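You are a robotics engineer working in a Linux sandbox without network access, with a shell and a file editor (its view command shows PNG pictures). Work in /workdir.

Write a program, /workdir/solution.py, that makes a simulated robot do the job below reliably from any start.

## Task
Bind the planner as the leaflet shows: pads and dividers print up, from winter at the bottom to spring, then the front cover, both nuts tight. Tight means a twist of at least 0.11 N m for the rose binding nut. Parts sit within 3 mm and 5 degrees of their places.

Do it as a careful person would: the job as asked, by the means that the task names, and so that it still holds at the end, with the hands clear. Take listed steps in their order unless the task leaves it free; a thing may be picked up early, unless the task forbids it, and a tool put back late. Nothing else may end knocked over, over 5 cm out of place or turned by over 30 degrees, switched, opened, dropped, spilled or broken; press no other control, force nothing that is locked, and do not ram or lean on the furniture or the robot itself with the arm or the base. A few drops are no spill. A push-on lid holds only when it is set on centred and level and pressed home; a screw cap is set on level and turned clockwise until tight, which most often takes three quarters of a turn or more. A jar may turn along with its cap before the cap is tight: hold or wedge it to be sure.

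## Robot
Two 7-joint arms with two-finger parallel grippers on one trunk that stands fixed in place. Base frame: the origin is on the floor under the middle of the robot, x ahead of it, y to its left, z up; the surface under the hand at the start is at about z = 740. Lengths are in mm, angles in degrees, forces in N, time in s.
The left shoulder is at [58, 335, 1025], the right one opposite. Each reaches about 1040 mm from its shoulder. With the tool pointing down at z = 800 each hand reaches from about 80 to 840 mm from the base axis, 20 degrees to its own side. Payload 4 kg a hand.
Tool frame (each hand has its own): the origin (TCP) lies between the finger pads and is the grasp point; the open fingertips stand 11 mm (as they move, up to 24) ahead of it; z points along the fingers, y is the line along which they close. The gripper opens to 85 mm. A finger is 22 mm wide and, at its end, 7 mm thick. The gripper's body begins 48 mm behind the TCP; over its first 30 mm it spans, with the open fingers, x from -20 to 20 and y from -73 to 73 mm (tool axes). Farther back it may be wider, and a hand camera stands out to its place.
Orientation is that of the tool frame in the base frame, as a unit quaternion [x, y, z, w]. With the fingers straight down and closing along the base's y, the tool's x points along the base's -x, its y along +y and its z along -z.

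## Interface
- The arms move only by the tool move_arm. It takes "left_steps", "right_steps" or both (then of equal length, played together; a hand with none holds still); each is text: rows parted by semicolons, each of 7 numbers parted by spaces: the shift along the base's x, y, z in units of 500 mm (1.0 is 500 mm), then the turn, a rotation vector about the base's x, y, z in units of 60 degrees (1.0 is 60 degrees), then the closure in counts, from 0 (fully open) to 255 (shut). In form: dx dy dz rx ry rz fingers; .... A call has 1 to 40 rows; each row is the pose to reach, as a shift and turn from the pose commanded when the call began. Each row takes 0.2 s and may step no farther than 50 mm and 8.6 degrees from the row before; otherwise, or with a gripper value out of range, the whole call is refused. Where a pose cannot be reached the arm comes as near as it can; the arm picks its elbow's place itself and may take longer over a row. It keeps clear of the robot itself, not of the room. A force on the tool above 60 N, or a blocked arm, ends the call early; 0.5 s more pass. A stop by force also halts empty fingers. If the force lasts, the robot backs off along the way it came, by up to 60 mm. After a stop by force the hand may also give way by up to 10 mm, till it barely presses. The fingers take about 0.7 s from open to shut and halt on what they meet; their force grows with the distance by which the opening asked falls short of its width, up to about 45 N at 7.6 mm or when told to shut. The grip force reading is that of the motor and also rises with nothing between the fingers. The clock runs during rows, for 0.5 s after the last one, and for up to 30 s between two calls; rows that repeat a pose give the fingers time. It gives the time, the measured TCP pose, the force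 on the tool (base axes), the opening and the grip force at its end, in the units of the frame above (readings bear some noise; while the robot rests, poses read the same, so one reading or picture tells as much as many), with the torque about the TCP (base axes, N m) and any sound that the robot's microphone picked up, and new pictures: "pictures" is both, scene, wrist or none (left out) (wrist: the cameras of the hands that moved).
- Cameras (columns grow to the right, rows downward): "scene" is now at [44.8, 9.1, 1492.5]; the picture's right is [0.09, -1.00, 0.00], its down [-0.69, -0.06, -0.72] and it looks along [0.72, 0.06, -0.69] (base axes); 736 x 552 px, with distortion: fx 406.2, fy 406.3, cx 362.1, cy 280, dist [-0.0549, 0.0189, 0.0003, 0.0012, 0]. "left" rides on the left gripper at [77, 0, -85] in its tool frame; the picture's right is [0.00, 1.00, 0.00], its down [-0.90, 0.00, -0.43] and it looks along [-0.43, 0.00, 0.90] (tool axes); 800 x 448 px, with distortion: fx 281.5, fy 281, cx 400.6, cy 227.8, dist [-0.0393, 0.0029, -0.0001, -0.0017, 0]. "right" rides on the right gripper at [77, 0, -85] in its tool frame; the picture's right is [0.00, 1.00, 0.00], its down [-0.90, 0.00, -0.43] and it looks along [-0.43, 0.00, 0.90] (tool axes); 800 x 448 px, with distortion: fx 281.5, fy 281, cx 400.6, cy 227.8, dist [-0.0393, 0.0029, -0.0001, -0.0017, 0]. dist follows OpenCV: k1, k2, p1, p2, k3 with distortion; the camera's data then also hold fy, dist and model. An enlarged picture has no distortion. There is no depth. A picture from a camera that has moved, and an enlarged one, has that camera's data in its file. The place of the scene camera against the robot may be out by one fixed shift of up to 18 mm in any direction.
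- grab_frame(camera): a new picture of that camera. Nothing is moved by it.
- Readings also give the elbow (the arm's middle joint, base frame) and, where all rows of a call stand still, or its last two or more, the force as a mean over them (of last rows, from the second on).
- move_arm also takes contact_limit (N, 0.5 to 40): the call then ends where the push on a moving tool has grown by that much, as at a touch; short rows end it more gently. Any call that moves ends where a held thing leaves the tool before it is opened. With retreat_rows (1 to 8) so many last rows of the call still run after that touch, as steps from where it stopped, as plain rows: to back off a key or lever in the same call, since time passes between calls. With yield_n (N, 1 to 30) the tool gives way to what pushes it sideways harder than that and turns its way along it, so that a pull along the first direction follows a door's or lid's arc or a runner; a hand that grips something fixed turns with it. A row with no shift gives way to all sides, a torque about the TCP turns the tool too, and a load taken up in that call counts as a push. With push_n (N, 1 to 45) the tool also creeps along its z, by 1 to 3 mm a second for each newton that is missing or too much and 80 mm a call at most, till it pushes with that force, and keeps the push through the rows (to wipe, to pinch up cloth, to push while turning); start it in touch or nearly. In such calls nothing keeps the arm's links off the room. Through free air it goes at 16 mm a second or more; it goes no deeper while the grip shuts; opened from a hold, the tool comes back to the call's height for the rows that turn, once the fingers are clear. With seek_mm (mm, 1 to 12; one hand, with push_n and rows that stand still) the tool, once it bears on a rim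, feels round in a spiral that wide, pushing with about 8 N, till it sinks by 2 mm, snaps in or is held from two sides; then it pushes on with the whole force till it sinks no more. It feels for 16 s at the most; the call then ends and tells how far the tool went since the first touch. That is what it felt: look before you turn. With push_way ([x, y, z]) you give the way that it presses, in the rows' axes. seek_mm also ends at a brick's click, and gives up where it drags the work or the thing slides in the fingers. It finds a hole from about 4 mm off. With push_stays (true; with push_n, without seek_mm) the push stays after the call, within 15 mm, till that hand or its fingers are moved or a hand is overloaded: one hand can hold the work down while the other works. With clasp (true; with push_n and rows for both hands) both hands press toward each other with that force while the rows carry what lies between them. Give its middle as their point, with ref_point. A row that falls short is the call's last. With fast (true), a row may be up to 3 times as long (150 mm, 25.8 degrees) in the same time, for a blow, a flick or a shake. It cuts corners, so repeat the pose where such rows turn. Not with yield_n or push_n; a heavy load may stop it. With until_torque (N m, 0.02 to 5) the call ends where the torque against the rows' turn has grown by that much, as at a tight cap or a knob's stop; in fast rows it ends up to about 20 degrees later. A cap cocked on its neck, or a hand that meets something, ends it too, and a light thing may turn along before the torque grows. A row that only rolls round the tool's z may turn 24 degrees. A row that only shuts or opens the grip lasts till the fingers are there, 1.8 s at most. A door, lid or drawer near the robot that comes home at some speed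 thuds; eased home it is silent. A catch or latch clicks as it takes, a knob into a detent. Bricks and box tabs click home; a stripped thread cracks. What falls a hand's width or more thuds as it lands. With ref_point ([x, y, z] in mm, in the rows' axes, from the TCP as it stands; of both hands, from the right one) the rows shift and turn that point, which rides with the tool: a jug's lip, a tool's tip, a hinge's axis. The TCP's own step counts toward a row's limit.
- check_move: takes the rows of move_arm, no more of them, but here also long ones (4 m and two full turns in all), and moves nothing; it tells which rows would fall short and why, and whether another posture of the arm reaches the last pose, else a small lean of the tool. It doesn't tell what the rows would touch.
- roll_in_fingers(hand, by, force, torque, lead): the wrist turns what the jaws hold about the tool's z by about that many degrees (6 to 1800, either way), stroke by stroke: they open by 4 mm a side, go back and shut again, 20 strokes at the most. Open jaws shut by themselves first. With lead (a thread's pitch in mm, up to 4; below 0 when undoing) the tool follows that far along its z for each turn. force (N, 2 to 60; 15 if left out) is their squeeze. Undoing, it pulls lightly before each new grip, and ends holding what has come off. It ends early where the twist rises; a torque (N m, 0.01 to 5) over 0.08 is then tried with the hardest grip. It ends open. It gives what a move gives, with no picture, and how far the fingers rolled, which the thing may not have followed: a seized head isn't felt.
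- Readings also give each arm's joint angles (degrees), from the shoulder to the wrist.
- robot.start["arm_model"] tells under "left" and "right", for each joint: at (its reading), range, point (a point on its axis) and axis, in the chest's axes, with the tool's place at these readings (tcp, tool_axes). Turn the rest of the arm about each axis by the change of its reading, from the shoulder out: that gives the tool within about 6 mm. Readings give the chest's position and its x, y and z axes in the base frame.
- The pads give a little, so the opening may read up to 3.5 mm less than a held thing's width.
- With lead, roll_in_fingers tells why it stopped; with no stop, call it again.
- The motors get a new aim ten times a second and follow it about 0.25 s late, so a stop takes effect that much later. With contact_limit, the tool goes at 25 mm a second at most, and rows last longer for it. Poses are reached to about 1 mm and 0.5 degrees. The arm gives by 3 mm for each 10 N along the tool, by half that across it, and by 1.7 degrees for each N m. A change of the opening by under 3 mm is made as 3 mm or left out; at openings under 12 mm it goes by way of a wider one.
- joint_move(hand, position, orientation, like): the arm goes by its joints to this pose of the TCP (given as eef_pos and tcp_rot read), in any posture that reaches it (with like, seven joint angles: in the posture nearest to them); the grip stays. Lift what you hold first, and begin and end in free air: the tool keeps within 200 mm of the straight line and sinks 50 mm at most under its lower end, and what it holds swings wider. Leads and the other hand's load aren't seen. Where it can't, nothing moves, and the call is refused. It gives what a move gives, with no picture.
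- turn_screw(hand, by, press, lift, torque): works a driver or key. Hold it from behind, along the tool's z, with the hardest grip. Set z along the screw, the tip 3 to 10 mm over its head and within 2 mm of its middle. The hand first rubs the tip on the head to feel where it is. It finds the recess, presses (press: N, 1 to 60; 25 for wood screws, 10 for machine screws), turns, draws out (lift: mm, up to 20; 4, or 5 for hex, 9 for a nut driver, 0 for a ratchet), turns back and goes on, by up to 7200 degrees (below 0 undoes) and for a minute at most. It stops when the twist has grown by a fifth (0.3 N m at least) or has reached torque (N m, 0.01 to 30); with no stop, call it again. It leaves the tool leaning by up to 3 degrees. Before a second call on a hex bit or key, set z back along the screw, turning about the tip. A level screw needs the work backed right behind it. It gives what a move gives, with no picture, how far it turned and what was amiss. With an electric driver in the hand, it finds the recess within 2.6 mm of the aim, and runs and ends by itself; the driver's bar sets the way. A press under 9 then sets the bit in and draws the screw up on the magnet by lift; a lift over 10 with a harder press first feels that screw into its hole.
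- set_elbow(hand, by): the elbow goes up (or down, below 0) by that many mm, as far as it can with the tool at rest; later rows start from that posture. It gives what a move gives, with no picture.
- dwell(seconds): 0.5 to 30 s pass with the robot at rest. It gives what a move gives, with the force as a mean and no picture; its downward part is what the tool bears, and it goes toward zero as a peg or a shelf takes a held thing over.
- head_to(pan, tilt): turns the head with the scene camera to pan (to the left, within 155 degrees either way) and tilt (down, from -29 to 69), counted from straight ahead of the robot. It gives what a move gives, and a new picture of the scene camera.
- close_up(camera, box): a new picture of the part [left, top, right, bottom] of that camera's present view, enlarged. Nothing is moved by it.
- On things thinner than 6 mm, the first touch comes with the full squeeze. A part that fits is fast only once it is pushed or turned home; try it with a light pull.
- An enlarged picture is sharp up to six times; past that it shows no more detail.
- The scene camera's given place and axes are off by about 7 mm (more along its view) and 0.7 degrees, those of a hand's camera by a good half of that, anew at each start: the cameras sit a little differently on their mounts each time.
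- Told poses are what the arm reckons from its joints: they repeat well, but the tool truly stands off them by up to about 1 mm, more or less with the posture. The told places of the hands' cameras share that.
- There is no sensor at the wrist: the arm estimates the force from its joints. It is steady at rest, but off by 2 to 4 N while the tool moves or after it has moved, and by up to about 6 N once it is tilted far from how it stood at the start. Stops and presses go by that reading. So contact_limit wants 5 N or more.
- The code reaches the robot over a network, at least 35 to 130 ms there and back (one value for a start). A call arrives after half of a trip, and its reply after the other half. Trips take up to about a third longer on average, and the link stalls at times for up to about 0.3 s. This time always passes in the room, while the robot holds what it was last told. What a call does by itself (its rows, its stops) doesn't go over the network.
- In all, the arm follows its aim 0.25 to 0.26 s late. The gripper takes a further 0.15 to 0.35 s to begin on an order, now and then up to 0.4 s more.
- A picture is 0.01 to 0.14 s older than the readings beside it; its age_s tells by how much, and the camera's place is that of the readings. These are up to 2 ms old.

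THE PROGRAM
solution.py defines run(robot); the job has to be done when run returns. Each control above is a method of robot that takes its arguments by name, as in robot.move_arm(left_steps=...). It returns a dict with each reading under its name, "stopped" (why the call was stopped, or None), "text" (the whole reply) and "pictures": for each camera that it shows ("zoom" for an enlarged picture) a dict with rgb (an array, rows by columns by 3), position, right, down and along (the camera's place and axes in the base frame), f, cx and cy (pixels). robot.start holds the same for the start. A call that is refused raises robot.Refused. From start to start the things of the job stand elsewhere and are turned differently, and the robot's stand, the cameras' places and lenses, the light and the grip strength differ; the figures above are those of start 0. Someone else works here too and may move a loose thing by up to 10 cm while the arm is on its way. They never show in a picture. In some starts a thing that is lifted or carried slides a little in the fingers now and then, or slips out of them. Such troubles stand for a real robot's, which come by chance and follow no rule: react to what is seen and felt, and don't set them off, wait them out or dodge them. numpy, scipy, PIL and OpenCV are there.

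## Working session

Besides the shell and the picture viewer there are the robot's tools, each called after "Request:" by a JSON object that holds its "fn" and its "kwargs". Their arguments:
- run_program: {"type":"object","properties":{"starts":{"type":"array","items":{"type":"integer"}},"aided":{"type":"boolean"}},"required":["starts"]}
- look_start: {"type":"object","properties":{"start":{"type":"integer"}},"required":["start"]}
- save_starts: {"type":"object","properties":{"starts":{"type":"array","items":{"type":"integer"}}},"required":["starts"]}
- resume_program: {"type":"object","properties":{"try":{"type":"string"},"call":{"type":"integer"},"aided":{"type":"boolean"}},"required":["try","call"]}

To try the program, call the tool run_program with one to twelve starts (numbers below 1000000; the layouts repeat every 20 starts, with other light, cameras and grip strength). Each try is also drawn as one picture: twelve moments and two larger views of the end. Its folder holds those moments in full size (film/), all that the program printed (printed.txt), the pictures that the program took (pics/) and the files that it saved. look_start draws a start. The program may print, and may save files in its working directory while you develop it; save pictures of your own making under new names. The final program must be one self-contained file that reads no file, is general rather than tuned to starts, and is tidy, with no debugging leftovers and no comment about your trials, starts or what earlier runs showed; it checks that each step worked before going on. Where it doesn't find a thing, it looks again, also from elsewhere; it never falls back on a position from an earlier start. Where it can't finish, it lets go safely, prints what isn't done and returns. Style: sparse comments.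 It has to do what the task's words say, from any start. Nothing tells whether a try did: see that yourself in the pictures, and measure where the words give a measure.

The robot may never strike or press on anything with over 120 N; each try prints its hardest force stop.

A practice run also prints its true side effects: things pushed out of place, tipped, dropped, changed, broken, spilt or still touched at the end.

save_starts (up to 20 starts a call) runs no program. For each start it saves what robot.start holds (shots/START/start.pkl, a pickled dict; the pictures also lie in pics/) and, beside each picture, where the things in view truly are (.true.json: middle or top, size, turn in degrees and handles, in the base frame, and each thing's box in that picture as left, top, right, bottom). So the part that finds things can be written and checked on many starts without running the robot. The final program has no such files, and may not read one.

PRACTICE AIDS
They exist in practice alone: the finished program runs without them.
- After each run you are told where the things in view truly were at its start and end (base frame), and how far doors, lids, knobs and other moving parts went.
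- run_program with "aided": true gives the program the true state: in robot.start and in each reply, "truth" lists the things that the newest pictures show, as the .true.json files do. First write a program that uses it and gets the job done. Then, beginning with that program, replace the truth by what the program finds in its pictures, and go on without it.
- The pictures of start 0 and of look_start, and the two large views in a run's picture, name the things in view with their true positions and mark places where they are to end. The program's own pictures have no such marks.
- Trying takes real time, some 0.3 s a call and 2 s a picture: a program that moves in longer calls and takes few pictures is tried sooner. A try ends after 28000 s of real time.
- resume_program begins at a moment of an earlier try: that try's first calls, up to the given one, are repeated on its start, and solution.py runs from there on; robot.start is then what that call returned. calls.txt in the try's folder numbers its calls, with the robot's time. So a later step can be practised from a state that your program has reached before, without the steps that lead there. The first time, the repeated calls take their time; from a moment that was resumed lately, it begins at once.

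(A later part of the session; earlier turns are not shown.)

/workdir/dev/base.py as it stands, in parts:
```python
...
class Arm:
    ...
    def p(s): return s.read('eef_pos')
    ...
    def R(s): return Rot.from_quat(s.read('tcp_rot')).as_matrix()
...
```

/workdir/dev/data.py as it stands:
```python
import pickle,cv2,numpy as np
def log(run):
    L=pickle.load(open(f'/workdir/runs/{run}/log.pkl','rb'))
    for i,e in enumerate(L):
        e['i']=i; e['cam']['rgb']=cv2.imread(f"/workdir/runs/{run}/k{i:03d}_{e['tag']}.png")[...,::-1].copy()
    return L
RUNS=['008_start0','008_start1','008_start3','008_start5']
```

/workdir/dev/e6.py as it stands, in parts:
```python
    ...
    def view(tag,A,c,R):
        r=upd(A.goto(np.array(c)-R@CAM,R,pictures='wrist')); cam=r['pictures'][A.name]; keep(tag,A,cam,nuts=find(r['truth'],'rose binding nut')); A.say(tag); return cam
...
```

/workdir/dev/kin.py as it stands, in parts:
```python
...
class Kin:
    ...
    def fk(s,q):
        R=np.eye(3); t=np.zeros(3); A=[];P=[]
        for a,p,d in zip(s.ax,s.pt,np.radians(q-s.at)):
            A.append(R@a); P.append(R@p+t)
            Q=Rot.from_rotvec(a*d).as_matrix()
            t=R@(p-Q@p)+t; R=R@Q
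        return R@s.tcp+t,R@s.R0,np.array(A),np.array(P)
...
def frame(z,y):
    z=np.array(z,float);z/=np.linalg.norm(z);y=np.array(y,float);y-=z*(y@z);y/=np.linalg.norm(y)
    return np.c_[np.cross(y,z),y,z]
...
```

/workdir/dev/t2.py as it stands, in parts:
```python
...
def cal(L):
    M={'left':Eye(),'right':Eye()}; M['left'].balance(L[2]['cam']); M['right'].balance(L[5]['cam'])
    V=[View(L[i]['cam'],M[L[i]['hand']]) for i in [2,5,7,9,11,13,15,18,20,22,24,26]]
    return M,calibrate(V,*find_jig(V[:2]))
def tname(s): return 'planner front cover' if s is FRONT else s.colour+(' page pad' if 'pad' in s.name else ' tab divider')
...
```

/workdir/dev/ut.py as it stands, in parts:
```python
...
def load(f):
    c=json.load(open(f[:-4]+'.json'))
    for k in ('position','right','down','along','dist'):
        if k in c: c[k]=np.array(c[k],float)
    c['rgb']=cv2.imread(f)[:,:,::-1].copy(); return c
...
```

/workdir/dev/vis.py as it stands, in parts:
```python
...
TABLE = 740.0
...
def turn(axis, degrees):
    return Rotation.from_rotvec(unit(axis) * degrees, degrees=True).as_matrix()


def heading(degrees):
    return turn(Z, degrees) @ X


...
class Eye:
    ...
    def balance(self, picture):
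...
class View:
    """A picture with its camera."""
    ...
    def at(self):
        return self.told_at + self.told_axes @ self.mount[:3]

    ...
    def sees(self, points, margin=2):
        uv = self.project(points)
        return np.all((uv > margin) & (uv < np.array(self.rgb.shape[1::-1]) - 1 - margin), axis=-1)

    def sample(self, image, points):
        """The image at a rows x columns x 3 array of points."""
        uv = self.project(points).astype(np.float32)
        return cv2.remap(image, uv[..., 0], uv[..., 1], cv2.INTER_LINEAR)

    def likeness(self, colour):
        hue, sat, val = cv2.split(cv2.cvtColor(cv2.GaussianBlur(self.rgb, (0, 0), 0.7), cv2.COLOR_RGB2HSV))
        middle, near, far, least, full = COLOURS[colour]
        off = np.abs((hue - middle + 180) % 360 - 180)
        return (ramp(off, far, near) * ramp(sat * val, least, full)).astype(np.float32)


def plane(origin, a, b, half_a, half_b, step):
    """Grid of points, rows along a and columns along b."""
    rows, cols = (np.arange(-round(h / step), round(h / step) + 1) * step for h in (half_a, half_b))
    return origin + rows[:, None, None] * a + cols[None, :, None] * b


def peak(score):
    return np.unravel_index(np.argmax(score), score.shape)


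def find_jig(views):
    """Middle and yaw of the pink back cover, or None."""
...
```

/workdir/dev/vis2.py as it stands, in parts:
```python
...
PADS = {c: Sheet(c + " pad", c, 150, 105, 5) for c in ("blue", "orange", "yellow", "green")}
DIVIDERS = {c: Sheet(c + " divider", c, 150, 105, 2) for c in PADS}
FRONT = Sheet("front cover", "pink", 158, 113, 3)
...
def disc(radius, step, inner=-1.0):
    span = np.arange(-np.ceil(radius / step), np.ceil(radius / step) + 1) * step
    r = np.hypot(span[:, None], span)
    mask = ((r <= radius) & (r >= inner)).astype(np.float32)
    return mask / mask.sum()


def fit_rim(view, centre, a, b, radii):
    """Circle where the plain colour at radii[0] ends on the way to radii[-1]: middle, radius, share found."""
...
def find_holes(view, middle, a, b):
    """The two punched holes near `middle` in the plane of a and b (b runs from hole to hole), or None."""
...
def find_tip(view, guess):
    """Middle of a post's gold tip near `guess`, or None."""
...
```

```bash
cd /workdir/dev; cat > vis3.py <<'E'
from vis2 import *

NUT_RADIUS, NUT_FACE, NUT_HEIGHT = 11.5, 10.25, 12.0


def find_nuts(view, height=TABLE):
    """Nut-sized rose spots resting at that height, best first, as (score, middle of the foot)."""
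    step = 1.5
    grid = plane(np.array([690, 0, height + 8]), X, Y, 250, 480, step)
    rose = view.sample(view.likeness("rose"), grid)
    score = cv2.filter2D(rose, -1, disc(9, step)) - 1.5 * cv2.filter2D(rose, -1, disc(22, step, 16))
    score *= view.sees(grid, 8)
    spots = np.argwhere((score == cv2.dilate(score, np.ones((15, 15), np.uint8))) & (score > 0.3))
    return sorted(((score[tuple(s)], grid[tuple(s)] - 8 * Z) for s in spots), key=lambda spot: -spot[0])


def find_nut_face(view, guess, reach):
    """Middle of a nut's upper face near `guess`, its share of a clean circle and whether it shows the hole."""
    step = 0.25
    grid = plane(guess, X, Y, reach + 13, reach + 13, step)
    flat = cv2.GaussianBlur(view.sample(view.rgb, grid), (0, 0), 1.5)
    rose = view.sample(view.likeness("rose"), grid)
    slope = np.sqrt(sum(np.sum(np.gradient(flat, axis=k) ** 2, 2) for k in (0, 1)))
    slope = np.minimum(slope / 0.02, 1).astype(np.float32)
    plain = disc(8.5, step, 4.5)
    score = cv2.filter2D(slope, -1, disc(12, step, 9.8)) + cv2.filter2D(rose - slope, -1, plain)
    rim = round(13 / step)
    centre = grid[rim:-rim, rim:-rim][peak(score[rim:-rim, rim:-rim])]
    centre, radius, share = fit_rim(view, centre, X, Y, np.linspace(7.5, 13, 56))
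    patch = view.sample(view.rgb, plane(centre, X, Y, 7, 7, step)).sum(2)
    core, ring = (np.sum(patch * np.pad(d, (len(patch) - len(d)) // 2)) for d in (disc(1.5, step), disc(7, step, 5)))
    return view.at + (centre - view.at) * NUT_FACE / radius, share, core / ring, radius, score[rim:-rim, rim:-rim].max()


def sheet_level(view, sheet, middle, a, b):
    """How far the sheet's face lies above the plane through its holes' `middle`, told by its width."""
    offsets = np.linspace(-8, 8, 65)
    smooth = cv2.GaussianBlur(view.rgb, (0, 0), 0.8)
    sides = []
    for sign in (-1, 1):
        points = middle + np.linspace(-8, 3, 12)[:, None] * a + sign * sheet.length / 2 * b
        profile = view.sample(smooth, points[:, None] + sign * offsets[None, :, None] * b).mean(0)
        unlike = np.linalg.norm(profile - profile[:8].mean(0), axis=1)
        sides.append(offsets[np.argmax(unlike > max(0.06, 0.35 * unlike[:52].max()))])
    return (view.at[2] - middle[2]) * (1 - sheet.length / (sheet.length + sum(sides))), sides


def shows_print(view, middle, a, b):
    face = view.sample(cv2.GaussianBlur(view.rgb, (0, 0), 1), plane(middle - 38 * a, a, b, 20, 50, 1))
    margin = np.median(view.sample(view.rgb, plane(middle, a, b, 3, 25, 1)), (0, 1))
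    return np.mean(np.linalg.norm(face - margin, axis=2) > 0.3)
E
cat > t4.py <<'E'
from t2 import *
from vis3 import *
np.set_printoptions(precision=2)
SH={tname(s):s for s in list(PADS.values())+list(DIVIDERS.values())+[FRONT]}
for r in RUNS:
    L=log(r); M,(c,yaw,*_)=cal(L); print(r); top=778
    posts=c+turn(Z,yaw)@[41.5,0,0]
    for e in L:
        v=View(e['cam'],M[e['hand']])
        if e['tag'] in('nuts','nutpre') or e['i'] in (2,5): print('  ',e['tag'],[(round(float(s),2),p[:2]) for s,p in find_nuts(v)],[t['centre'] for t in e['nuts']])
        if e['tag']=='nutprez': print('  face',find_nut_face(v,e['nut']+[3,2,12],8),e['nut'])
        if e['tag']=='nuthand':
            n=[t for t in e['nuts'] if t['centre'][2]>820]
            if n: print('  held',find_nut_face(v,np.array(n[0]['centre'])+[3,2,6],8),n[0]['centre'],find_tip(v,e['post']),e['post'])
        if e['tag'] in('hover','down'):
            s=SH[e['name']]; S=e['S']; b=S[:,0] if S[1,0]>0 else -S[:,0]; m=e['holes']+s.thick/2*Z
            if e['tag']=='hover':
                h=find_holes(v,m,S[:,1],b)
                if h: m=h[0].mean(0)
                print('     %-16s print %.2f'%(s.name,shows_print(v,m,S[:,1],b)),end=' ')
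            else: m[:2]=posts[:2]
            l,sd=sheet_level(v,s,m,S[:,1],b); print(e['tag'],'%.1f'%l,np.array(sd),end=' ')
        if e['tag']=='after':
            s=SH[e['name']]; top+=s.thick
            l,sd=sheet_level(v,s,np.r_[posts[:2],top],X,Y); print('after %.1f'%l,np.array(sd),'print %.2f'%shows_print(v,np.r_[posts[:2],top],X,Y),e['truth'][e['name']]['foot_top_z'],top)
E
python3 t4.py
```

```text
008_start0
   survey [(1.0, array([586.5,  87. ])), (1.0, array([654., -96.])), (0.7, array([ 867., -315.])), (0.6, array([ 807. , -214.5])), (0.58, array([916.5, 226.5])), (0.55, array([ 681. , -295.5])), (0.54, array([850.5, 375. ])), (0.51, array([ 826.5, -313.5])), (0.5, array([507., 366.])), (0.45, array([ 799.5, -310.5])), (0.44, array([874.5,  52.5])), (0.44, array([681., 285.])), (0.42, array([ 769.5, -307.5])), (0.41, array([715.5, 358.5])), (0.41, array([ 664.5, -199.5])), (0.39, array([ 672., -267.])), (0.38, array([762. , 157.5])), (0.38, array([838.5,  16.5])), (0.36, array([510. , -64.5])), (0.36, array([748.5, -28.5])), (0.32, array([507.,  24.])), (0.32, array([810. , -28.5])), (0.3, array([787.5, 156. ]))] [[586.0, 88.0, 746.0], [653.0, -94.0, 746.0]]
   survey [(1.0, array([586.5,  88.5])), (1.0, array([654. , -94.5])), (0.53, array([915., 240.])), (0.48, array([838.5, 138. ])), (0.47, array([864. , 463.5])), (0.44, array([ 664.5, -180. ])), (0.42, array([507., 102.])), (0.4, array([873. ,  58.5])), (0.39, array([837. ,  43.5])), (0.38, array([754.5, 174. ])), (0.36, array([777., 459.])), (0.36, array([781.5, 174. ])), (0.33, array([ 508.5, -220.5])), (0.33, array([708. , 142.5])), (0.33, array([844.5,  75. ])), (0.32, array([813., 174.])), (0.31, array([705., -18.]))] [[586.0, 88.0, 746.0], [653.0, -94.0, 746.0]]
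     blue pad         print 0.19 hover -1.1 [-0.25 -0.5 ] down -2.1 [-1.75  0.5 ] after -0.9 [-0.75  0.25] print 0.23 [778.0, 783.0] 783
     blue divider     print 0.24 hover -1.5 [-0.25 -0.75] down -0.9 [-1.25  0.75] after -0.4 [-0.75  0.5 ] print 0.23 [783.0, 785.0] 785
     orange pad       print 0.94 hover -0.7 [ 0.  -0.5] down -1.2 [-2.    1.25] after -0.9 [-1.25  0.75] print 0.82 [785.0, 790.0] 790
     orange divider   print 0.23 hover -0.8 [-0.25 -0.25] down -1.3 [-1.    0.25] after -0.9 [-1.   0.5] print 0.22 [790.0, 792.0] 792
     yellow pad       print 0.91 hover -1.8 [-0.5  -0.75] down -1.2 [-2.25  1.5 ] after -0.8 [-1.25  0.75] print 0.80 [792.0, 797.0] 797
     yellow divider   print 0.20 hover 0.0 [ 0.5 -0.5] down 0.0 [-0.75  0.75] after -1.3 [-0.75  0.  ] print 0.20 [797.0, 799.0] 799
     green pad        print 0.73 hover -1.8 [-0.5  -0.75] down -2.0 [-1.25  0.  ] after -1.2 [-1.25  0.5 ] print 0.64 [799.0, 804.0] 804
     green divider    print 0.22 hover -1.5 [-0.5 -0.5] down -0.8 [-1.25  0.75] after -1.7 [-0.75 -0.25] print 0.22 [804.0, 806.0] 806
     front cover      print 0.77 hover -0.7 [ 0.25 -0.75] down -0.4 [-0.25  0.  ] after -0.8 [-1.   0.5] print 0.73 [806.0, 809.0] 809
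   nuts [(1.0, array([586.5,  87. ])), (0.99, array([652.5, -96. ])), (0.52, array([519. , 331.5])), (0.5, array([718.5,  40.5])), (0.46, array([877.5,  52.5])), (0.45, array([517.5, -40.5])), (0.38, array([763.5, 159. ])), (0.38, array([ 804. , -226.5])), (0.35, array([787.5, 157.5])), (0.35, array([439.5,  -3. ])), (0.35, array([ 772.5, -222. ])), (0.35, array([516. ,  37.5])), (0.34, array([ 717., -216.])), (0.32, array([727.5, -18. ])), (0.31, array([517.5, 439.5])), (0.31, array([ 745.5, -219. ])), (0.31, array([517.5, 378. ])), (0.3, array([817.5, 157.5]))] [[586.0, 88.0, 746.0], [653.0, -94.0, 746.0]]
   nutpre [(1.0, array([585. ,  88.5])), (1.0, array([586.5,  87. ])), (1.0, array([586.5,  88.5])), (1.0, array([588. ,  88.5])), (0.98, array([651. , -94.5])), (0.67, array([523.5, 235.5])), (0.52, array([517.5,  -3. ])), (0.5, array([513., -33.])), (0.5, array([520.5, 169.5])), (0.46, array([ 714., -234.])), (0.44, array([519.,  96.])), (0.41, array([523.5,  67.5])), (0.39, array([730.5,  37.5])), (0.37, array([730.5,  57. ])), (0.32, array([805.5, 343.5]))] [[586.0, 88.0, 746.0], [653.0, -94.0, 746.0]]
  face (array([586.49,  88.11, 756.87]), np.float64(1.0), np.float32(0.9893025), np.float64(10.504641486962546), np.float32(1.914639)) [586.  88. 740.]
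008_start1
   survey [(1.0, array([615. ,  40.5])), (1.0, array([642. , -13.5])), (1.0, array([642., -12.])), (0.67, array([ 609., -363.])), (0.6, array([552., 222.])), (0.59, array([ 765. , -253.5])), (0.58, array([706.5, 177. ])), (0.58, array([ 612. , -247.5])), (0.54, array([921. ,  97.5])), (0.53, array([ 646.5, -339. ])), (0.52, array([ 741. , -271.5])), (0.51, array([ 694.5, -304.5])), (0.51, array([508.5, 355.5])), (0.49, array([892.5, -76.5])), (0.44, array([837., -42.])), (0.43, array([ 756. , -220.5])), (0.39, array([753., -84.])), (0.38, array([807., -84.])), (0.36, array([844.5,  19.5])), (0.35, array([837. ,  49.5])), (0.34, array([ 729., -165.])), (0.33, array([753. , 103.5])), (0.33, array([666., 153.])), (0.32, array([925.5, 222. ])), (0.32, array([706.5, -12. ])), (0.32, array([706.5,  72. ])), (0.31, array([508.5, 255. ])), (0.31, array([844.5, -12. ])), (0.31, array([ 744., -192.]))] [[615.0, 42.0, 746.0], [642.0, -12.0, 746.0]]
   survey [(1.0, array([615. ,  40.5])), (1.0, array([615.,  42.])), (1.0, array([640.5, -12. ])), (1.0, array([642., -12.])), (0.62, array([ 760.5, -154.5])), (0.56, array([ 609. , -262.5])), (0.51, array([921., 111.])), (0.51, array([510. , 115.5])), (0.45, array([891. , -70.5])), (0.44, array([708. , -28.5])), (0.44, array([837.,  81.])), (0.41, array([538.5, 316.5])), (0.41, array([ 634.5, -247.5])), (0.4, array([751.5, -64.5])), (0.39, array([ 729., -144.])), (0.38, array([ 678., -216.])), (0.38, array([ 739.5, -172.5])), (0.37, array([808.5, -64.5])), (0.37, array([754.5, 121.5])), (0.37, array([ 610.5, -229.5])), (0.36, array([706.5,  16.5])), (0.35, array([ 703.5, -198. ])), (0.35, array([712.5, 264. ])), (0.35, array([706.5,  90. ])), (0.35, array([ 631.5, -205.5])), (0.34, array([924., 231.])), (0.33, array([837., -12.])),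 (0.33, array([844.5,  18. ])), (0.33, array([844.5, -31.5])), (0.31, array([702. , -64.5])), (0.31, array([510.,  21.])), (0.3, array([510. , 442.5])), (0.3, array([ 510., -213.])), (0.3, array([592.5, 322.5])), (0.3, array([784.5, 120. ]))] [[615.0, 42.0, 746.0], [642.0, -12.0, 746.0]]
     blue pad         print 0.89 hover -1.1 [-0.25 -0.5 ] down 0.4 [-1.25  1.5 ] after -0.4 [-0.5   0.25] print 0.91 [778.0, 783.0] 783
     blue divider     print 0.23 hover -0.4 [ 0.   -0.25] down -0.8 [-1.5  1. ] after -1.3 [-1.25  0.5 ] print 0.22 [783.0, 785.0] 785
     orange pad       print 0.99 hover -1.4 [-0.25 -0.75] down -0.4 [ 0.25 -0.5 ] after -0.4 [-0.75  0.5 ] print 0.98 [785.0, 790.0] 790
     orange divider   print 0.22 hover 0.0 [ 0.25 -0.25] down -0.4 [-0.75  0.5 ] after -1.3 [-1.25  0.5 ] print 0.24 [790.0, 792.0] 792
     yellow pad       print 0.00 hover -13.7 [-8. -8.] down -3.6 [-8.   5.5] after -5.7 [-3.  -0.5] print 0.95 [792.0, 797.0] 797
     yellow divider   print 0.20 hover -1.9 [-0.25 -1.  ] down -1.2 [-1.    0.25] after -0.4 [-0.5   0.25] print 0.20 [797.0, 799.0] 799
     green pad        print 0.91 hover -0.7 [-0.25 -0.25] down -0.4 [-1.    0.75] after -0.8 [-0.75  0.25] print 0.93 [799.0, 804.0] 804
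     green divider    print 0.21 hover -2.3 [-0.5 -1. ] down -2.0 [-1.25  0.  ] after -0.8 [-1.5  1. ] print 0.22 [804.0, 806.0] 806
     front cover      print 0.77 hover -1.4 [-0.25 -0.75] down -1.5 [-1.  0.] after -1.1 [-1.    0.25] print 0.69 [806.0, 809.0] 809
   nuts [(1.0, array([615. ,  40.5])), (1.0, array([642. , -13.5])), (1.0, array([642., -12.])), (0.52, array([519., 279.])), (0.4, array([ 637.5, -232.5])), (0.4, array([762. , 106.5])), (0.4, array([ 780., -375.])), (0.35, array([ 708. , -178.5])), (0.34, array([ 669., -210.])), (0.34, array([ 814.5, -349.5])), (0.34, array([ 685.5, -198. ])), (0.32, array([567. , 178.5])), (0.32, array([816., 105.]))] [[615.0, 42.0, 746.0], [642.0, -12.0, 746.0]]
   nutpre [(1.0, array([613.5,  40.5])), (1.0, array([615. ,  40.5])), (1.0, array([615.,  42.])), (1.0, array([616.5,  40.5])), (1.0, array([640.5, -12. ])), (1.0, array([642., -15.])), (1.0, array([642. , -13.5])), (1.0, array([642., -12.])), (1.0, array([643.5, -13.5])), (1.0, array([643.5, -12. ])), (0.69, array([525.,  84.])), (0.55, array([526.5, -72. ])), (0.46, array([ 648. , -244.5])), (0.45, array([ 607.5, -267. ])), (0.42, array([ 700.5, -207. ])), (0.39, array([633., 192.])), (0.32, array([675., 177.])), (0.3, array([466.5, -79.5]))] [[615.0, 42.0, 746.0], [642.0, -12.0, 746.0]]
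  face (array([615.58,  40.61, 757.14]), np.float64(0.9166666666666666), np.float32(0.99469835), np.float64(10.533059548160765), np.float32(1.8714714)) [615.  42. 740.]
  held (array([787.49,  51.14, 837.37]), np.float64(0.875), np.float32(1.0129269), np.float64(10.540247341865193), np.float32(1.7407395)) [787.0, 51.0, 828.0] (array([806.2,  60. , 817. ]), np.float32(0.93621737)) [806.5  60.  817. ]
   nuts [(1.0, array([642., -12.])), (0.94, array([861. ,  91.5])), (0.51, array([519. , 136.5])), (0.43, array([ 610.5, -213. ])), (0.36, array([579., 204.])), (0.36, array([519., 405.])), (0.33, array([888., -72.])), (0.33, array([ 706.5, -148.5])), (0.33, array([ 730.5, -378. ])), (0.32, array([670.5, 180. ])), (0.32, array([720. , 415.5]))] [[806.0, 60.0, 815.0], [642.0, -12.0, 746.0]]
   nutpre [(1.0, array([640.5, -12. ])), (1.0, array([640.5, -10.5])), (1.0, array([642., -12.])), (1.0, array([642. , -10.5])), (0.66, array([504.,  63.])), (0.66, array([897. , -73.5])), (0.5, array([523.5, 262.5])), (0.47, array([522. , 133.5])), (0.41, array([ 616.5, -238.5])), (0.38, array([580.5, 214.5])), (0.37, array([ 633. , -226.5])), (0.34, array([ 696. , -181.5])), (0.34, array([ 670.5, -199.5])), (0.31, array([651., 198.])), (0.31, array([700.5, 100.5])), (0.3, array([622.5, 205.5]))] [[806.0, 60.0, 815.0], [642.0, -12.0, 746.0]]
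  face (array([641.37, -11.43, 756.88]), np.float64(0.8958333333333334), np.float32(0.99652296), np.float64(10.503761107665447), np.float32(1.8793386)) [642. -12. 740.]
008_start3
   survey [(1.0, array([682.5, -13.5])), (1.0, array([720.,  42.])), (0.85, array([519., -90.])), (0.71, array([ 897., -369.])), (0.63, array([ 834., -258.])), (0.56, array([ 900. , -103.5])), (0.54, array([ 715.5, -270. ])), (0.51, array([ 915. , -220.5])), (0.51, array([ 726., -297.])), (0.51, array([754.5, 159. ])), (0.5, array([ 870., -360.])), (0.48, array([523.5, 349.5])), (0.47, array([898.5, -10.5])), (0.46, array([654. , 148.5])), (0.46, array([933. , -52.5])), (0.45, array([ 843. , -349.5])), (0.43, array([ 696. , -187.5])), (0.42, array([724.5, 156. ])), (0.41, array([ 804., -138.])), (0.4, array([ 706.5, -234. ])), (0.4, array([699., 153.])), (0.38, array([ 865.5, -138. ])), (0.35, array([631.5, 144. ])), (0.34, array([652.5, 120. ])), (0.33, array([901.5,  15. ])), (0.32, array([751.5, 130.5])), (0.32, array([901.5, -60. ])), (0.31, array([876.,  54.])), (0.3, array([ 939., -249.]))] [[720.0, 42.0, 746.0], [682.0, -13.0, 746.0]]
   survey [(1.0, array([721.5,  42. ])), (1.0, array([684. , -13.5])), (0.75, array([937.5, -37.5])), (0.56, array([ 705. , -184.5])), (0.52, array([ 894. , -277.5])), (0.51, array([805.5, 249. ])), (0.49, array([528.,  93.])), (0.47, array([ 915., -216.])), (0.46, array([895.5,  22.5])), (0.45, array([895.5, -66. ])), (0.4, array([834.,  66.])), (0.38, array([528.,  15.])), (0.37, array([939.,  87.])), (0.37, array([ 528. , -220.5])), (0.35, array([ 805.5, -118.5])), (0.32, array([ 865.5, -118.5])), (0.32, array([ 852., -261.])), (0.32, array([625.5, 228. ])), (0.31, array([ 832.5, -210. ]))] [[720.0, 42.0, 746.0], [682.0, -13.0, 746.0]]
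     blue pad         print 0.86 hover -1.4 [-0.25 -0.75] down -0.4 [ 0.   -0.25] after 0.4 [-0.25  0.5 ] print 0.87 [778.0, 783.0] 783
     blue divider     print 0.24 hover -0.8 [ 0.  -0.5] down -0.4 [-1.5   1.25] after 0.4 [-0.75  1.  ] print 0.23 [783.0, 785.0] 785
     orange pad       print 0.92 hover -1.4 [-0.5 -0.5] down 4.5 [1. 2.] after 0.0 [0. 0.] print 0.90 [785.0, 790.0] 790
     orange divider   print 0.23 hover -0.4 [ 0.25 -0.5 ] down 0.0 [-0.25  0.25] after 0.4 [-0.5   0.75] print 0.21 [790.0, 792.0] 792
     yellow pad       print 0.87 hover -2.6 [-0.75 -1.  ] down -2.4 [-1.  -0.5] after -0.4 [ 0.   -0.25] print 0.78 [792.0, 797.0] 797
     yellow divider   print 0.20 hover -0.4 [ 0.25 -0.5 ] down 0.0 [-1.5  1.5] after 0.4 [-1.25  1.5 ] print 0.20 [797.0, 799.0] 799
     green pad        print 0.67 hover -2.2 [-0.5 -1. ] down -3.2 [-1.5 -0.5] after -0.4 [-0.5   0.25] print 0.86 [799.0, 804.0] 804
     green divider    print 0.22 hover -1.1 [-0.25 -0.5 ] down -1.2 [-2.    1.25] after 0.0 [-1.  1.] print 0.21 [804.0, 806.0] 806
     front cover      print 0.76 hover -1.1 [ 0.   -0.75] down -1.1 [-2.25  1.5 ] after 0.4 [-1.    1.25] print 0.70 [806.0, 809.0] 809
   nuts [(1.0, array([682.5, -13.5])), (1.0, array([684. , -13.5])), (1.0, array([720.,  42.])), (0.5, array([813. ,  58.5])), (0.49, array([531., 222.])), (0.45, array([873.,  57.])), (0.44, array([ 439.5, -117. ])), (0.41, array([844.5,  58.5])), (0.34, array([778.5, -69. ])), (0.33, array([ 765., -426.]))] [[720.0, 42.0, 746.0], [682.0, -13.0, 746.0]]
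   nutpre [(1.0, array([720. ,  40.5])), (1.0, array([720.,  42.])), (1.0, array([721.5,  39. ])), (1.0, array([721.5,  40.5])), (0.87, array([573., -39.])), (0.65, array([759., -66.])), (0.65, array([759., -78.])), (0.59, array([940.5,  81. ])), (0.49, array([813. ,  58.5])), (0.42, array([ 834. , -280.5])), (0.38, array([ 727.5, -238.5])), (0.38, array([ 774. , -259.5])), (0.38, array([868.5,  58.5])), (0.37, array([840.,  57.])), (0.37, array([ 808.5, -274.5])), (0.35, array([735., 165.])), (0.34, array([573., -78.]))] [[720.0, 42.0, 746.0], [682.0, -13.0, 746.0]]
  face (array([720.73,  41.6 , 757.25]), np.float64(0.9583333333333334), np.float32(1.0075049), np.float64(10.53117104340231), np.float32(1.8858335)) [720.  42. 740.]
  held (array([834.98,   2.79, 837.01]), np.float64(0.9166666666666666), np.float32(0.99825126), np.float64(10.498783688134273), np.float32(1.7296015)) [834.0, 3.0, 828.0] (array([855.9,   9.4, 817. ]), np.float32(0.9407992)) [856.5  10.  817. ]
008_start5
   survey [(1.0, array([589.5,   7.5])), (1.0, array([567.,  75.])), (0.78, array([505.5, -72. ])), (0.69, array([ 574.5, -318. ])), (0.65, array([ 585. , -217.5])), (0.61, array([676.5, 201. ])), (0.58, array([ 727.5, -211.5])), (0.53, array([832.5, 202.5])), (0.53, array([ 613.5, -294. ])), (0.52, array([939., 165.])), (0.51, array([ 940.5, -132. ])), (0.51, array([510., 351.])), (0.5, array([ 697.5, -235.5])), (0.49, array([ 660. , -262.5])), (0.44, array([766.5, 277.5])), (0.44, array([ 702. , -133.5])), (0.42, array([837. , -40.5])), (0.42, array([ 724.5, -189. ])), (0.4, array([762., 105.])), (0.38, array([807., -81.])), (0.37, array([846. ,  22.5])), (0.37, array([741. , 277.5])), (0.37, array([750., -81.])), (0.36, array([846. ,  67.5])), (0.35, array([844.5, -15. ])), (0.35, array([708.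 ,  70.5])), (0.35, array([814.5, 103.5])), (0.34, array([801., 168.])), (0.34, array([789. , 103.5])), (0.34, array([706.5, -52.5])), (0.31, array([ 715.5, -162. ])), (0.3, array([708. ,   1.5])), (0.3, array([838.5,  52.5]))] [[566.0, 74.0, 746.0], [588.0, 6.0, 746.0]]
   survey [(1.0, array([567.,  75.])), (1.0, array([567. ,  76.5])), (1.0, array([589.5,   7.5])), (0.56, array([ 577.5, -232.5])), (0.55, array([ 729. , -124.5])), (0.51, array([510. , 115.5])), (0.49, array([867. , 295.5])), (0.46, array([838.5,  81. ])), (0.45, array([ 648. , -187.5])), (0.43, array([ 685.5, -160.5])), (0.41, array([760.5, 123. ])), (0.4, array([708.,  96.])), (0.37, array([937.5, 177. ])), (0.37, array([ 604.5, -217.5])), (0.35, array([813. , 121.5])), (0.34, array([708.,  12.])), (0.34, array([837., -12.])), (0.32, array([ 711., -141.])), (0.32, array([810., -63.])), (0.32, array([708.,  69.])), (0.31, array([771. , 319.5])), (0.31, array([747., -63.])), (0.31, array([708. , -31.5])), (0.31, array([846., -30.])), (0.3, array([511.5, 444. ])), (0.3, array([ 508.5, -216. ]))] [[566.0, 74.0, 746.0], [588.0, 6.0, 746.0]]
     blue pad         print 0.00 hover -2.6 [-1.   -0.75] 
```

```bash
cd /workdir/dev; sed -i 's/11.5, 10.25, 12.0/11.5, 10.52, 12.0/' vis3.py; cat > lay.py <<'E'
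import json,glob,pickle,numpy as np
from vis3 import *
def layout(s):
    T={};N=[]
    for f in glob.glob(f'/workdir/shots/{s}/pics/*.true.json'):
        d=json.load(open(f)); d=d['things'] if isinstance(d,dict) else d
        for t in d:
            if 'nut' in t['name']:
                if t['centre'] not in N: N.append(t['centre'])
            else: T[t['name']]=t
    d=pickle.load(open(f'/workdir/shots/{s}/start.pkl','rb'))
    if 'planner back cover' in T: jig=np.array(T['planner back cover']['centre'][:2])
    else:
        V=[]
        for c in ('scene','left','right'):
            e=Eye(); e.balance(d['pictures'][c]); V.append(View(d['pictures'][c],e))
        j=find_jig(V)[0]; jig=np.round((j[:2]-[15,20])/50)*50+[15,20]
    racks={}
    for kind,order in (('page pad',['yellow','blue','green','orange']),('tab divider',['orange','green','cover','blue','yellow'])):
        cs=[]
        for k,c in enumerate(order):
            n='planner front cover' if c=='cover' else c+' '+kind
            if n in T:
                yaw=(T[n]['yaw']+90)%180-90; cs.append(np.array(T[n]['centre'])-heading(yaw+90)*(k-(len(order)-1)/2)*40)
        racks[kind]=(np.mean(cs,0)[:2],yaw,len(order))
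    return dict(jig=jig,racks=racks,nuts=N,model=d['arm_model'])
if __name__=='__main__':
    Ls=[layout(s) for s in range(20)]; pickle.dump(Ls,open('layouts.pkl','wb'))
    for s,l in enumerate(Ls): print(s,l['jig'],[(c.round().tolist(),y) for c,y,n in l['racks'].values()],[n[:2] for n in l['nuts']])
E
python3 lay.py
cat > p1.py <<'E'
import pickle,numpy as np
from kin import Kin,frame
from vis3 import *
np.set_printoptions(precision=0,suppress=True,linewidth=200)
Ls=pickle.load(open('layouts.pkl','rb'))
away=frame(-Z,-Y)
def lean(t,az=0): return turn(Z,az)@turn(Y,-t)@away
def ik(k,p,R,q0,j3=0):
    q=np.array(q0,float); q[2]=j3
    for i in range(100):
        x,Q,A,P=k.fk(q); e=np.r_[(p-x)/300,Rotation.from_matrix(R@Q.T).as_rotvec()]
        if np.abs(e).max()<1e-4: break
        J=np.vstack([np.cross(A,x-P).T/300,A.T]); J[:,2]=0
        d=J.T@np.linalg.solve(J@J.T+1e-3*np.eye(6),e); d*=min(1,.3/np.abs(d).max())
        q=np.clip(q+np.degrees(d),k.rng[:,0],k.rng[:,1])
    return q,np.abs(e).max()
if __name__=='__main__':
  for s,l in enumerate(Ls):
    for (kind,(c,yaw,n)),h,sg in zip(l['racks'].items(),('right','left'),(-1,1)):
        k=Kin(l['model'][h]); out=[]
        for i in range(n):
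            top=np.r_[c,853]+heading(yaw+90)*(i-(n-1)/2)*40
            for ln in range(0,25):
                Rg=lean(ln,yaw); pg=top-3*Rg[:,2]
                if np.linalg.norm(pg+48*Z-309.5*Rg[:,2]-[58,335*sg,1025])<712: break
            S=frame(heading(yaw+90)*-sg,-Z); hR=Rg.T@S; hp=Rg.T@(top-94*Z-pg)
            corners=np.array([Rg.T@(top-105*Z+heading(yaw)*v-pg) for v in (-79,79)])
            p1=pg+[0,0,140]-heading(yaw)*80
            q1,e1=ik(k,p1,Rg,[0,45,0,70,0,70,0])
            Rp=turn(Y,9)@frame(Z,X)@hR.T; ph=np.r_[l['jig']+[41.5,0],828]-Rp@hp
            p2=ph+[-40,0,90]
            q2,e2=ik(k,p2,Rp,[40,60,0,100,-40,-80,-60]); q3,e3=ik(k,ph-30*Z,Rp,q2)
            low=9999;ey=999;far=0
            for u in np.linspace(0,1,21):
                x,Q,A,P=k.fk(q1+(q2-q1)*u); w=x+corners@Q.T; low=min(low,w[:,2].min()); ey=min(ey,P[3][1]); far=max(far,w[:,0].max())
            out.append((ln,low,ey,far,max(e1,e2,e3)*1e3))
        o=np.array(out); print(s,h,'lean',o[:,0].max(),'low',o[:,1].min().round(),'elbow',o[:,2].min().round(),'far',o[:,3].max().round(),'err',o[:,4].max().round(),q1,q2,q3)
E
python3 p1.py
```

```text
0 [765.  70.] [([722.0, -242.0], -6.0), ([709.0, 373.0], 21.0)] [[586.0, 88.0], [653.0, -94.0]]
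1 [765.  20.] [([700.0, -230.0], 35.0), ([644.0, 267.0], -17.0)] [[615.0, 42.0], [642.0, -12.0]]
2 [765.  20.] [([710.0, -236.0], -5.0), ([762.0, 310.0], -7.0)] [[595.0, 23.0], [600.0, -112.0]]
3 [815. -30.] [([732.0, -257.0], -24.0), ([680.0, 232.0], 6.0)] [[720.0, 42.0], [682.0, -13.0]]
4 [765.  20.] [([752.0, -215.0], -1.0), ([669.0, 261.0], 11.0)] [[561.0, 70.0], [567.0, -71.0]]
5 [765.  20.] [([677.0, -208.0], 36.0), ([732.0, 270.0], 0.0)] [[566.0, 74.0], [588.0, 6.0]]
6 [815. -30.] [([722.0, -331.0], -24.0), ([727.0, 259.0], 1.0)] [[705.0, 102.0], [613.0, -51.0]]
7 [815. -30.] [([738.0, -331.0], 7.0), ([678.0, 207.0], 0.0)] [[641.0, 66.0], [733.0, -157.0]]
8 [765. -30.] [([686.0, -236.0], 31.0), ([748.0, 254.0], 16.0)] [[579.0, 71.0], [669.0, -6.0]]
9 [765.  70.] [([691.0, -182.0], 1.0), ([696.0, 379.0], -27.0)] [[622.0, 117.0], [617.0, 13.0]]
10 [815.  20.] [([677.0, -251.0], -6.0), ([742.0, 283.0], 17.0)] [[696.0, 19.0], [688.0, -107.0]]
11 [815. -30.] [([699.0, -287.0], 0.0), ([707.0, 241.0], 28.0)] [[699.0, 66.0], [675.0, -93.0]]
12 [765.  20.] [([758.0, -261.0], -3.0), ([705.0, 295.0], 23.0)] [[600.0, 141.0], [619.0, -149.0]]
13 [765. -30.] [([719.0, -260.0], 29.0), ([735.0, 289.0], -25.0)] [[660.0, -43.0], [619.0, 30.0]]
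14 [765.  70.] [([717.0, -182.0], -34.0), ([672.0, 358.0], -11.0)] [[640.0, 144.0], [614.0, 71.0]]
15 [765.  20.] [([680.0, -274.0], -21.0), ([713.0, 324.0], 23.0)] [[642.0, 91.0], [584.0, 41.0]]
16 [765. -80.] [([753.0, -348.0], -27.0), ([712.0, 217.0], -27.0)] [[658.0, -64.0], [622.0, -19.0]]
17 [765.  20.] [([711.0, -250.0], -21.0), ([752.0, 347.0], -2.0)] [[671.0, 70.0], [598.0, -9.0]]
18 [765.  20.] [([720.0, -228.0], 25.0), ([696.0, 290.0], 24.0)] [[622.0, 83.0], [598.0, -10.0]]
19 [815.  70.] [([722.0, -167.0], 13.0), ([736.0, 373.0], -12.0)] [[733.0, 142.0], [622.0, 10.0]]
0 right lean 1.0 low 819.0 elbow -319.0 far 879.0 err 0.0 [ 15.  44.   0.  51.   0.  85. -21.] [ 53.  57.   0.  94. -62. -65. -64.] [ 49.  73.   0.  83. -56. -66. -69.]
0 left lean 0.0 low 783.0 elbow 122.0 far 868.0 err 0.0 [ -9.  36.   0.  66.  -0.  79. -12.] [ 40.  51.   0. 115. -42. -71. -81.] [ 37.  69.   0. 104. -38. -75. -86.]
1 right lean 0.0 low 787.0 elbow -334.0 far 903.0 err 0.0 [11. 35.  0. 66.  0. 78. 24.] [ 49.  54.   0. 103. -54. -67. -71.] [ 45.  71.   0.  92. -49. -69. -77.]
1 left lean 0.0 low 786.0 elbow 96.0 far 867.0 err 0.0 [-4. 33.  0. 71. -0. 76. 21.] [ 45.  53.   0. 109. -49. -68. -76.] [ 42.  70.   0.  97. -44. -72. -81.]
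2 right lean 0.0 low 806.0 elbow -317.0 far 863.0 err 0.0 [ 15.  43.   0.  53.  -0.  85. -20.] [ 49.  54.   0. 103. -54. -67. -71.] [ 45.  71.   0.  92. -49. -69. -77.]
2 left lean 6.0 low 802.0 elbow 81.0 far 932.0 err 0.0 [-7. 44.  0. 51. -1. 80. 14.] [ 48.  54.   0. 104. -59. -69. -70.] [ 45.  71.   0.  93. -54. -71. -76.]
3 right lean 6.0 low 806.0 elbow -313.0 far 892.0 err 0.0 [ 16.  46.   0.  46.   4.  83. -40.] [ 43.  56.   0.  98. -56. -65. -67.] [ 40.  72.   0.  86. -51. -66. -72.]
3 left lean 0.0 low 816.0 elbow 84.0 far 889.0 err 0.0 [ 3. 33.  0. 71.  0. 76. -9.] [ 45.  57.   0.  94. -53. -62. -67.] [ 42.  73.   0.  82. -48. -63. -72.]
4 right lean 6.0 low 812.0 elbow -309.0 far 883.0 err 0.0 [ 17.  44.   0.  50.   2.  80. -18.] [ 51.  56.   0.  97. -64. -68. -65.] [ 48.  72.   0.  86. -59. -69. -71.]
4 left lean 0.0 low 801.0 elbow 96.0 far 844.0 err 0.0 [  1.  30.   0.  75.  -0.  75. -12.] [ 45.  53.   0. 109. -49. -68. -76.] [ 42.  70.   0.  97. -44. -72. -81.]
5 right lean 0.0 low 788.0 elbow -323.0 far 885.0 err 0.0 [13. 33.  0. 71. -0. 76. 23.] [ 49.  54.   0. 103. -54. -67. -71.] [ 45.  71.   0.  92. -49. -69. -77.]
5 left lean 1.0 low 788.0 elbow 93.0 far 889.0 err 0.0 [-2. 42.  0. 54.  0. 84.  2.] [ 45.  53.   0. 109. -49. -68. -76.] [ 42.  70.   0.  97. -44. -72. -81.]
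6 right lean 1.0 low 804.0 elbow -347.0 far 898.0 err 0.0 [  8.  46.   0.  47.   1.  87. -32.] [ 41.  54.   0. 102. -47. -64. -73.] [ 38.  71.   0.  90. -42. -67. -77.]
6 left lean 1.0 low 808.0 elbow 81.0 far 918.0 err 0.0 [-1. 41.  0. 57. -0. 83. -0.] [ 45.  57.   0.  94. -53. -62. -67.] [ 42.  73.   0.  82. -48. -63. -72.]
7 right lean 1.0 low 788.0 elbow -370.0 far 937.0 err 0.0 [ 5. 42.  0. 54.  0. 84.  2.] [ 40.  54.   0. 103. -45. -64. -74.] [ 37.  71.   0.  91. -40. -67. -78.]
7 left lean 0.0 low 813.0 elbow 84.0 far 889.0 err 0.0 [ 4. 34.  0. 69. -0. 77. -4.] [ 45.  57.   0.  94. -53. -62. -67.] [ 42.  73.   0.  82. -48. -63. -72.]
8 right lean 0.0 low 775.0 elbow -336.0 far 886.0 err 0.0 [11. 33.  0. 70. -0. 77. 20.] [ 44.  52.   0. 110. -48. -69. -77.] [ 41.  70.   0.  99. -43. -73. -82.]
8 left lean 9.0 low 812.0 elbow 51.0 far 879.0 err 0.0 [  2.  41.   0.  55.  -0.  83. -18.] [ 50.  55.   0. 101. -55. -66. -70.] [ 46.  71.   0.  90. -50. -69. -76.]
9 right lean 0.0 low 819.0 elbow -297.0 far 856.0 err 0.0 [ 20.  41.   0.  56.  -0.  83. -19.] [ 53.  57.   0.  95. -60. -65. -65.] [ 49.  73.   0.  84. -55. -66. -71.]
9 left lean 0.0 low 757.0 elbow 122.0 far 935.0 err 0.0 [-15.  47.   0.  45.  -0.  89.  42.] [ 40.  51.   0. 115. -42. -71. -81.] [ 37.  69.   0. 104. -38. -75. -86.]
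10 right lean 0.0 low 813.0 elbow -324.0 far 887.0 err 0.0 [ 15.  37.   0.  63.  -0.  80. -21.] [ 44.  56.   0.  96. -52. -62. -68.] [ 41.  73.   0.  84. -47. -64. -73.]
10 left lean 7.0 low 803.0 elbow 90.0 far 904.0 err 0.0 [ -1.  40.   0.  58.   0.  82. -16.] [ 41.  55.   0. 101. -46. -63. -73.] [ 38.  72.   0.  89. -42. -66. -77.]
11 right lean 0.0 low 794.0 elbow -344.0 far 899.0 err 0.0 [ 10.  38.   0.  62.  -0.  81. -10.] [ 40.  54.   0. 103. -45. -64. -74.] [ 37.  71.   0.  91. -40. -67. -78.]
11 left lean 5.0 low 826.0 elbow 71.0 far 887.0 err 0.0 [  6.  34.   0.  69.   0.  77. -34.] [ 45.  57.   0.  94. -53. -62. -67.] [ 42.  73.   0.  82. -48. -63. -72.]
12 right lean 6.0 low 811.0 elbow -329.0 far 898.0 err 0.0 [ 13.  44.   0.  51.   2.  80. -16.] [ 51.  56.   0.  97. -64. -68. -65.] [ 48.  72.   0.  86. -59. -69. -71.]
12 left lean 1.0 low 803.0 elbow 93.0 far 853.0 err 0.0 [ -1.  34.   0.  69.  -0.  77. -22.] [ 45.  53.   0. 109. -49. -68. -76.] [ 42.  70.   0.  97. -44. -72. -81.]
13 right lean 1.0 low 775.0 elbow -348.0 far 910.0 err 0.0 [ 8. 38.  0. 62. -0. 80. 21.] [ 44.  52.   0. 110. -48. -69. -77.] [ 41.  70.   0.  99. -43. -73. -82.]
13 left lean 5.0 low 793.0 elbow 60.0 far 948.0 err 0.0 [-7. 46.  0. 47. -3. 83. 33.] [ 52.  56.   0.  97. -63. -67. -65.] [ 48.  72.   0.  86. -58. -68. -70.]
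14 right lean 11.0 low 837.0 elbow -270.0 far 855.0 err 0.0 [ 26.  50.   0.  39.   9.  85. -60.] [ 56.  60.   0.  83. -77. -69. -52.] [ 53.  76.   0.  71. -72. -69. -57.]
14 left lean 0.0 low 768.0 elbow 122.0 far 889.0 err 0.0 [-13.  37.   0.  63.   0.  80.  24.] [ 40.  51.   0. 115. -42. -71. -81.] [ 37.  69.   0. 104. -38. -75. -86.]
15 right lean 0.0 low 816.0 elbow -324.0 far 846.0 err 0.0 [ 14.  40.   0.  57.  -0.  83. -35.] [ 49.  54.   0. 103. -54. -67. -71.] [ 45.  71.   0.  92. -49. -69. -77.]
15 left lean 1.0 low 801.0 elbow 93.0 far 864.0 err 0.0 [ -4.  35.   0.  67.  -0.  78. -19.] [ 45.  53.   0. 109. -49. -68. -76.] [ 42.  70.   0.  97. -44. -72. -81.]
16 right lean 8.0 low 782.0 elbow -353.0 far 882.0 err 0.0 [  8.  46.   0.  47.   5.  81. -36.] [ 43.  52.   0. 111. -55. -71. -75.] [ 40.  70.   0.  99. -50. -74. -80.]
16 left lean 1.0 low 807.0 elbow 48.0 far 917.0 err 0.0 [ 0. 45.  0. 48. -0. 86. 27.] [ 54.  57.   0.  92. -63. -65. -62.] [ 50.  73.   0.  81. -58. -66. -68.]
17 right lean 1.0 low 815.0 elbow -312.0 far 852.0 err 0.0 [ 16.  46.   0.  47.   1.  87. -37.] [ 49.  54.   0. 102. -56. -67. -70.] [ 46.  71.   0.  91. -50. -69. -76.]
17 left lean 3.0 low 795.0 elbow 88.0 far 928.0 err 0.0 [-10.  44.   0.  50.  -1.  83.  12.] [ 47.  53.   0. 106. -54. -68. -73.] [ 43.  70.   0.  95. -49. -71. -79.]
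18 right lean 1.0 low 792.0 elbow -331.0 far 902.0 err 0.0 [12. 39.  0. 60.  0. 81. 13.] [ 49.  54.   0. 103. -54. -67. -71.] [ 45.  71.   0.  92. -49. -69. -77.]
18 left lean 0.0 low 805.0 elbow 96.0 far 847.0 err 0.0 [ -0.  32.   0.  72.   0.  76. -24.] [ 45.  53.   0. 109. -49. -68. -76.] [ 42.  70.   0.  97. -44. -72. -81.]
19 right lean 1.0 low 815.0 elbow -295.0 far 908.0 err 0.0 [20. 43.  0. 52.  0. 84. -7.] [ 49.  59.   0.  86. -60. -61. -60.] [ 46.  75.   0.  74. -55. -61. -65.]
19 left lean 4.0 low 775.0 elbow 124.0 far 957.0 err 0.0 [-14.  45.   0.  49.  -2.  83.  26.] [ 38.  54.   0. 105. -47. -66. -74.] [ 35.  71.   0.  93. -42. -69. -78.]
```

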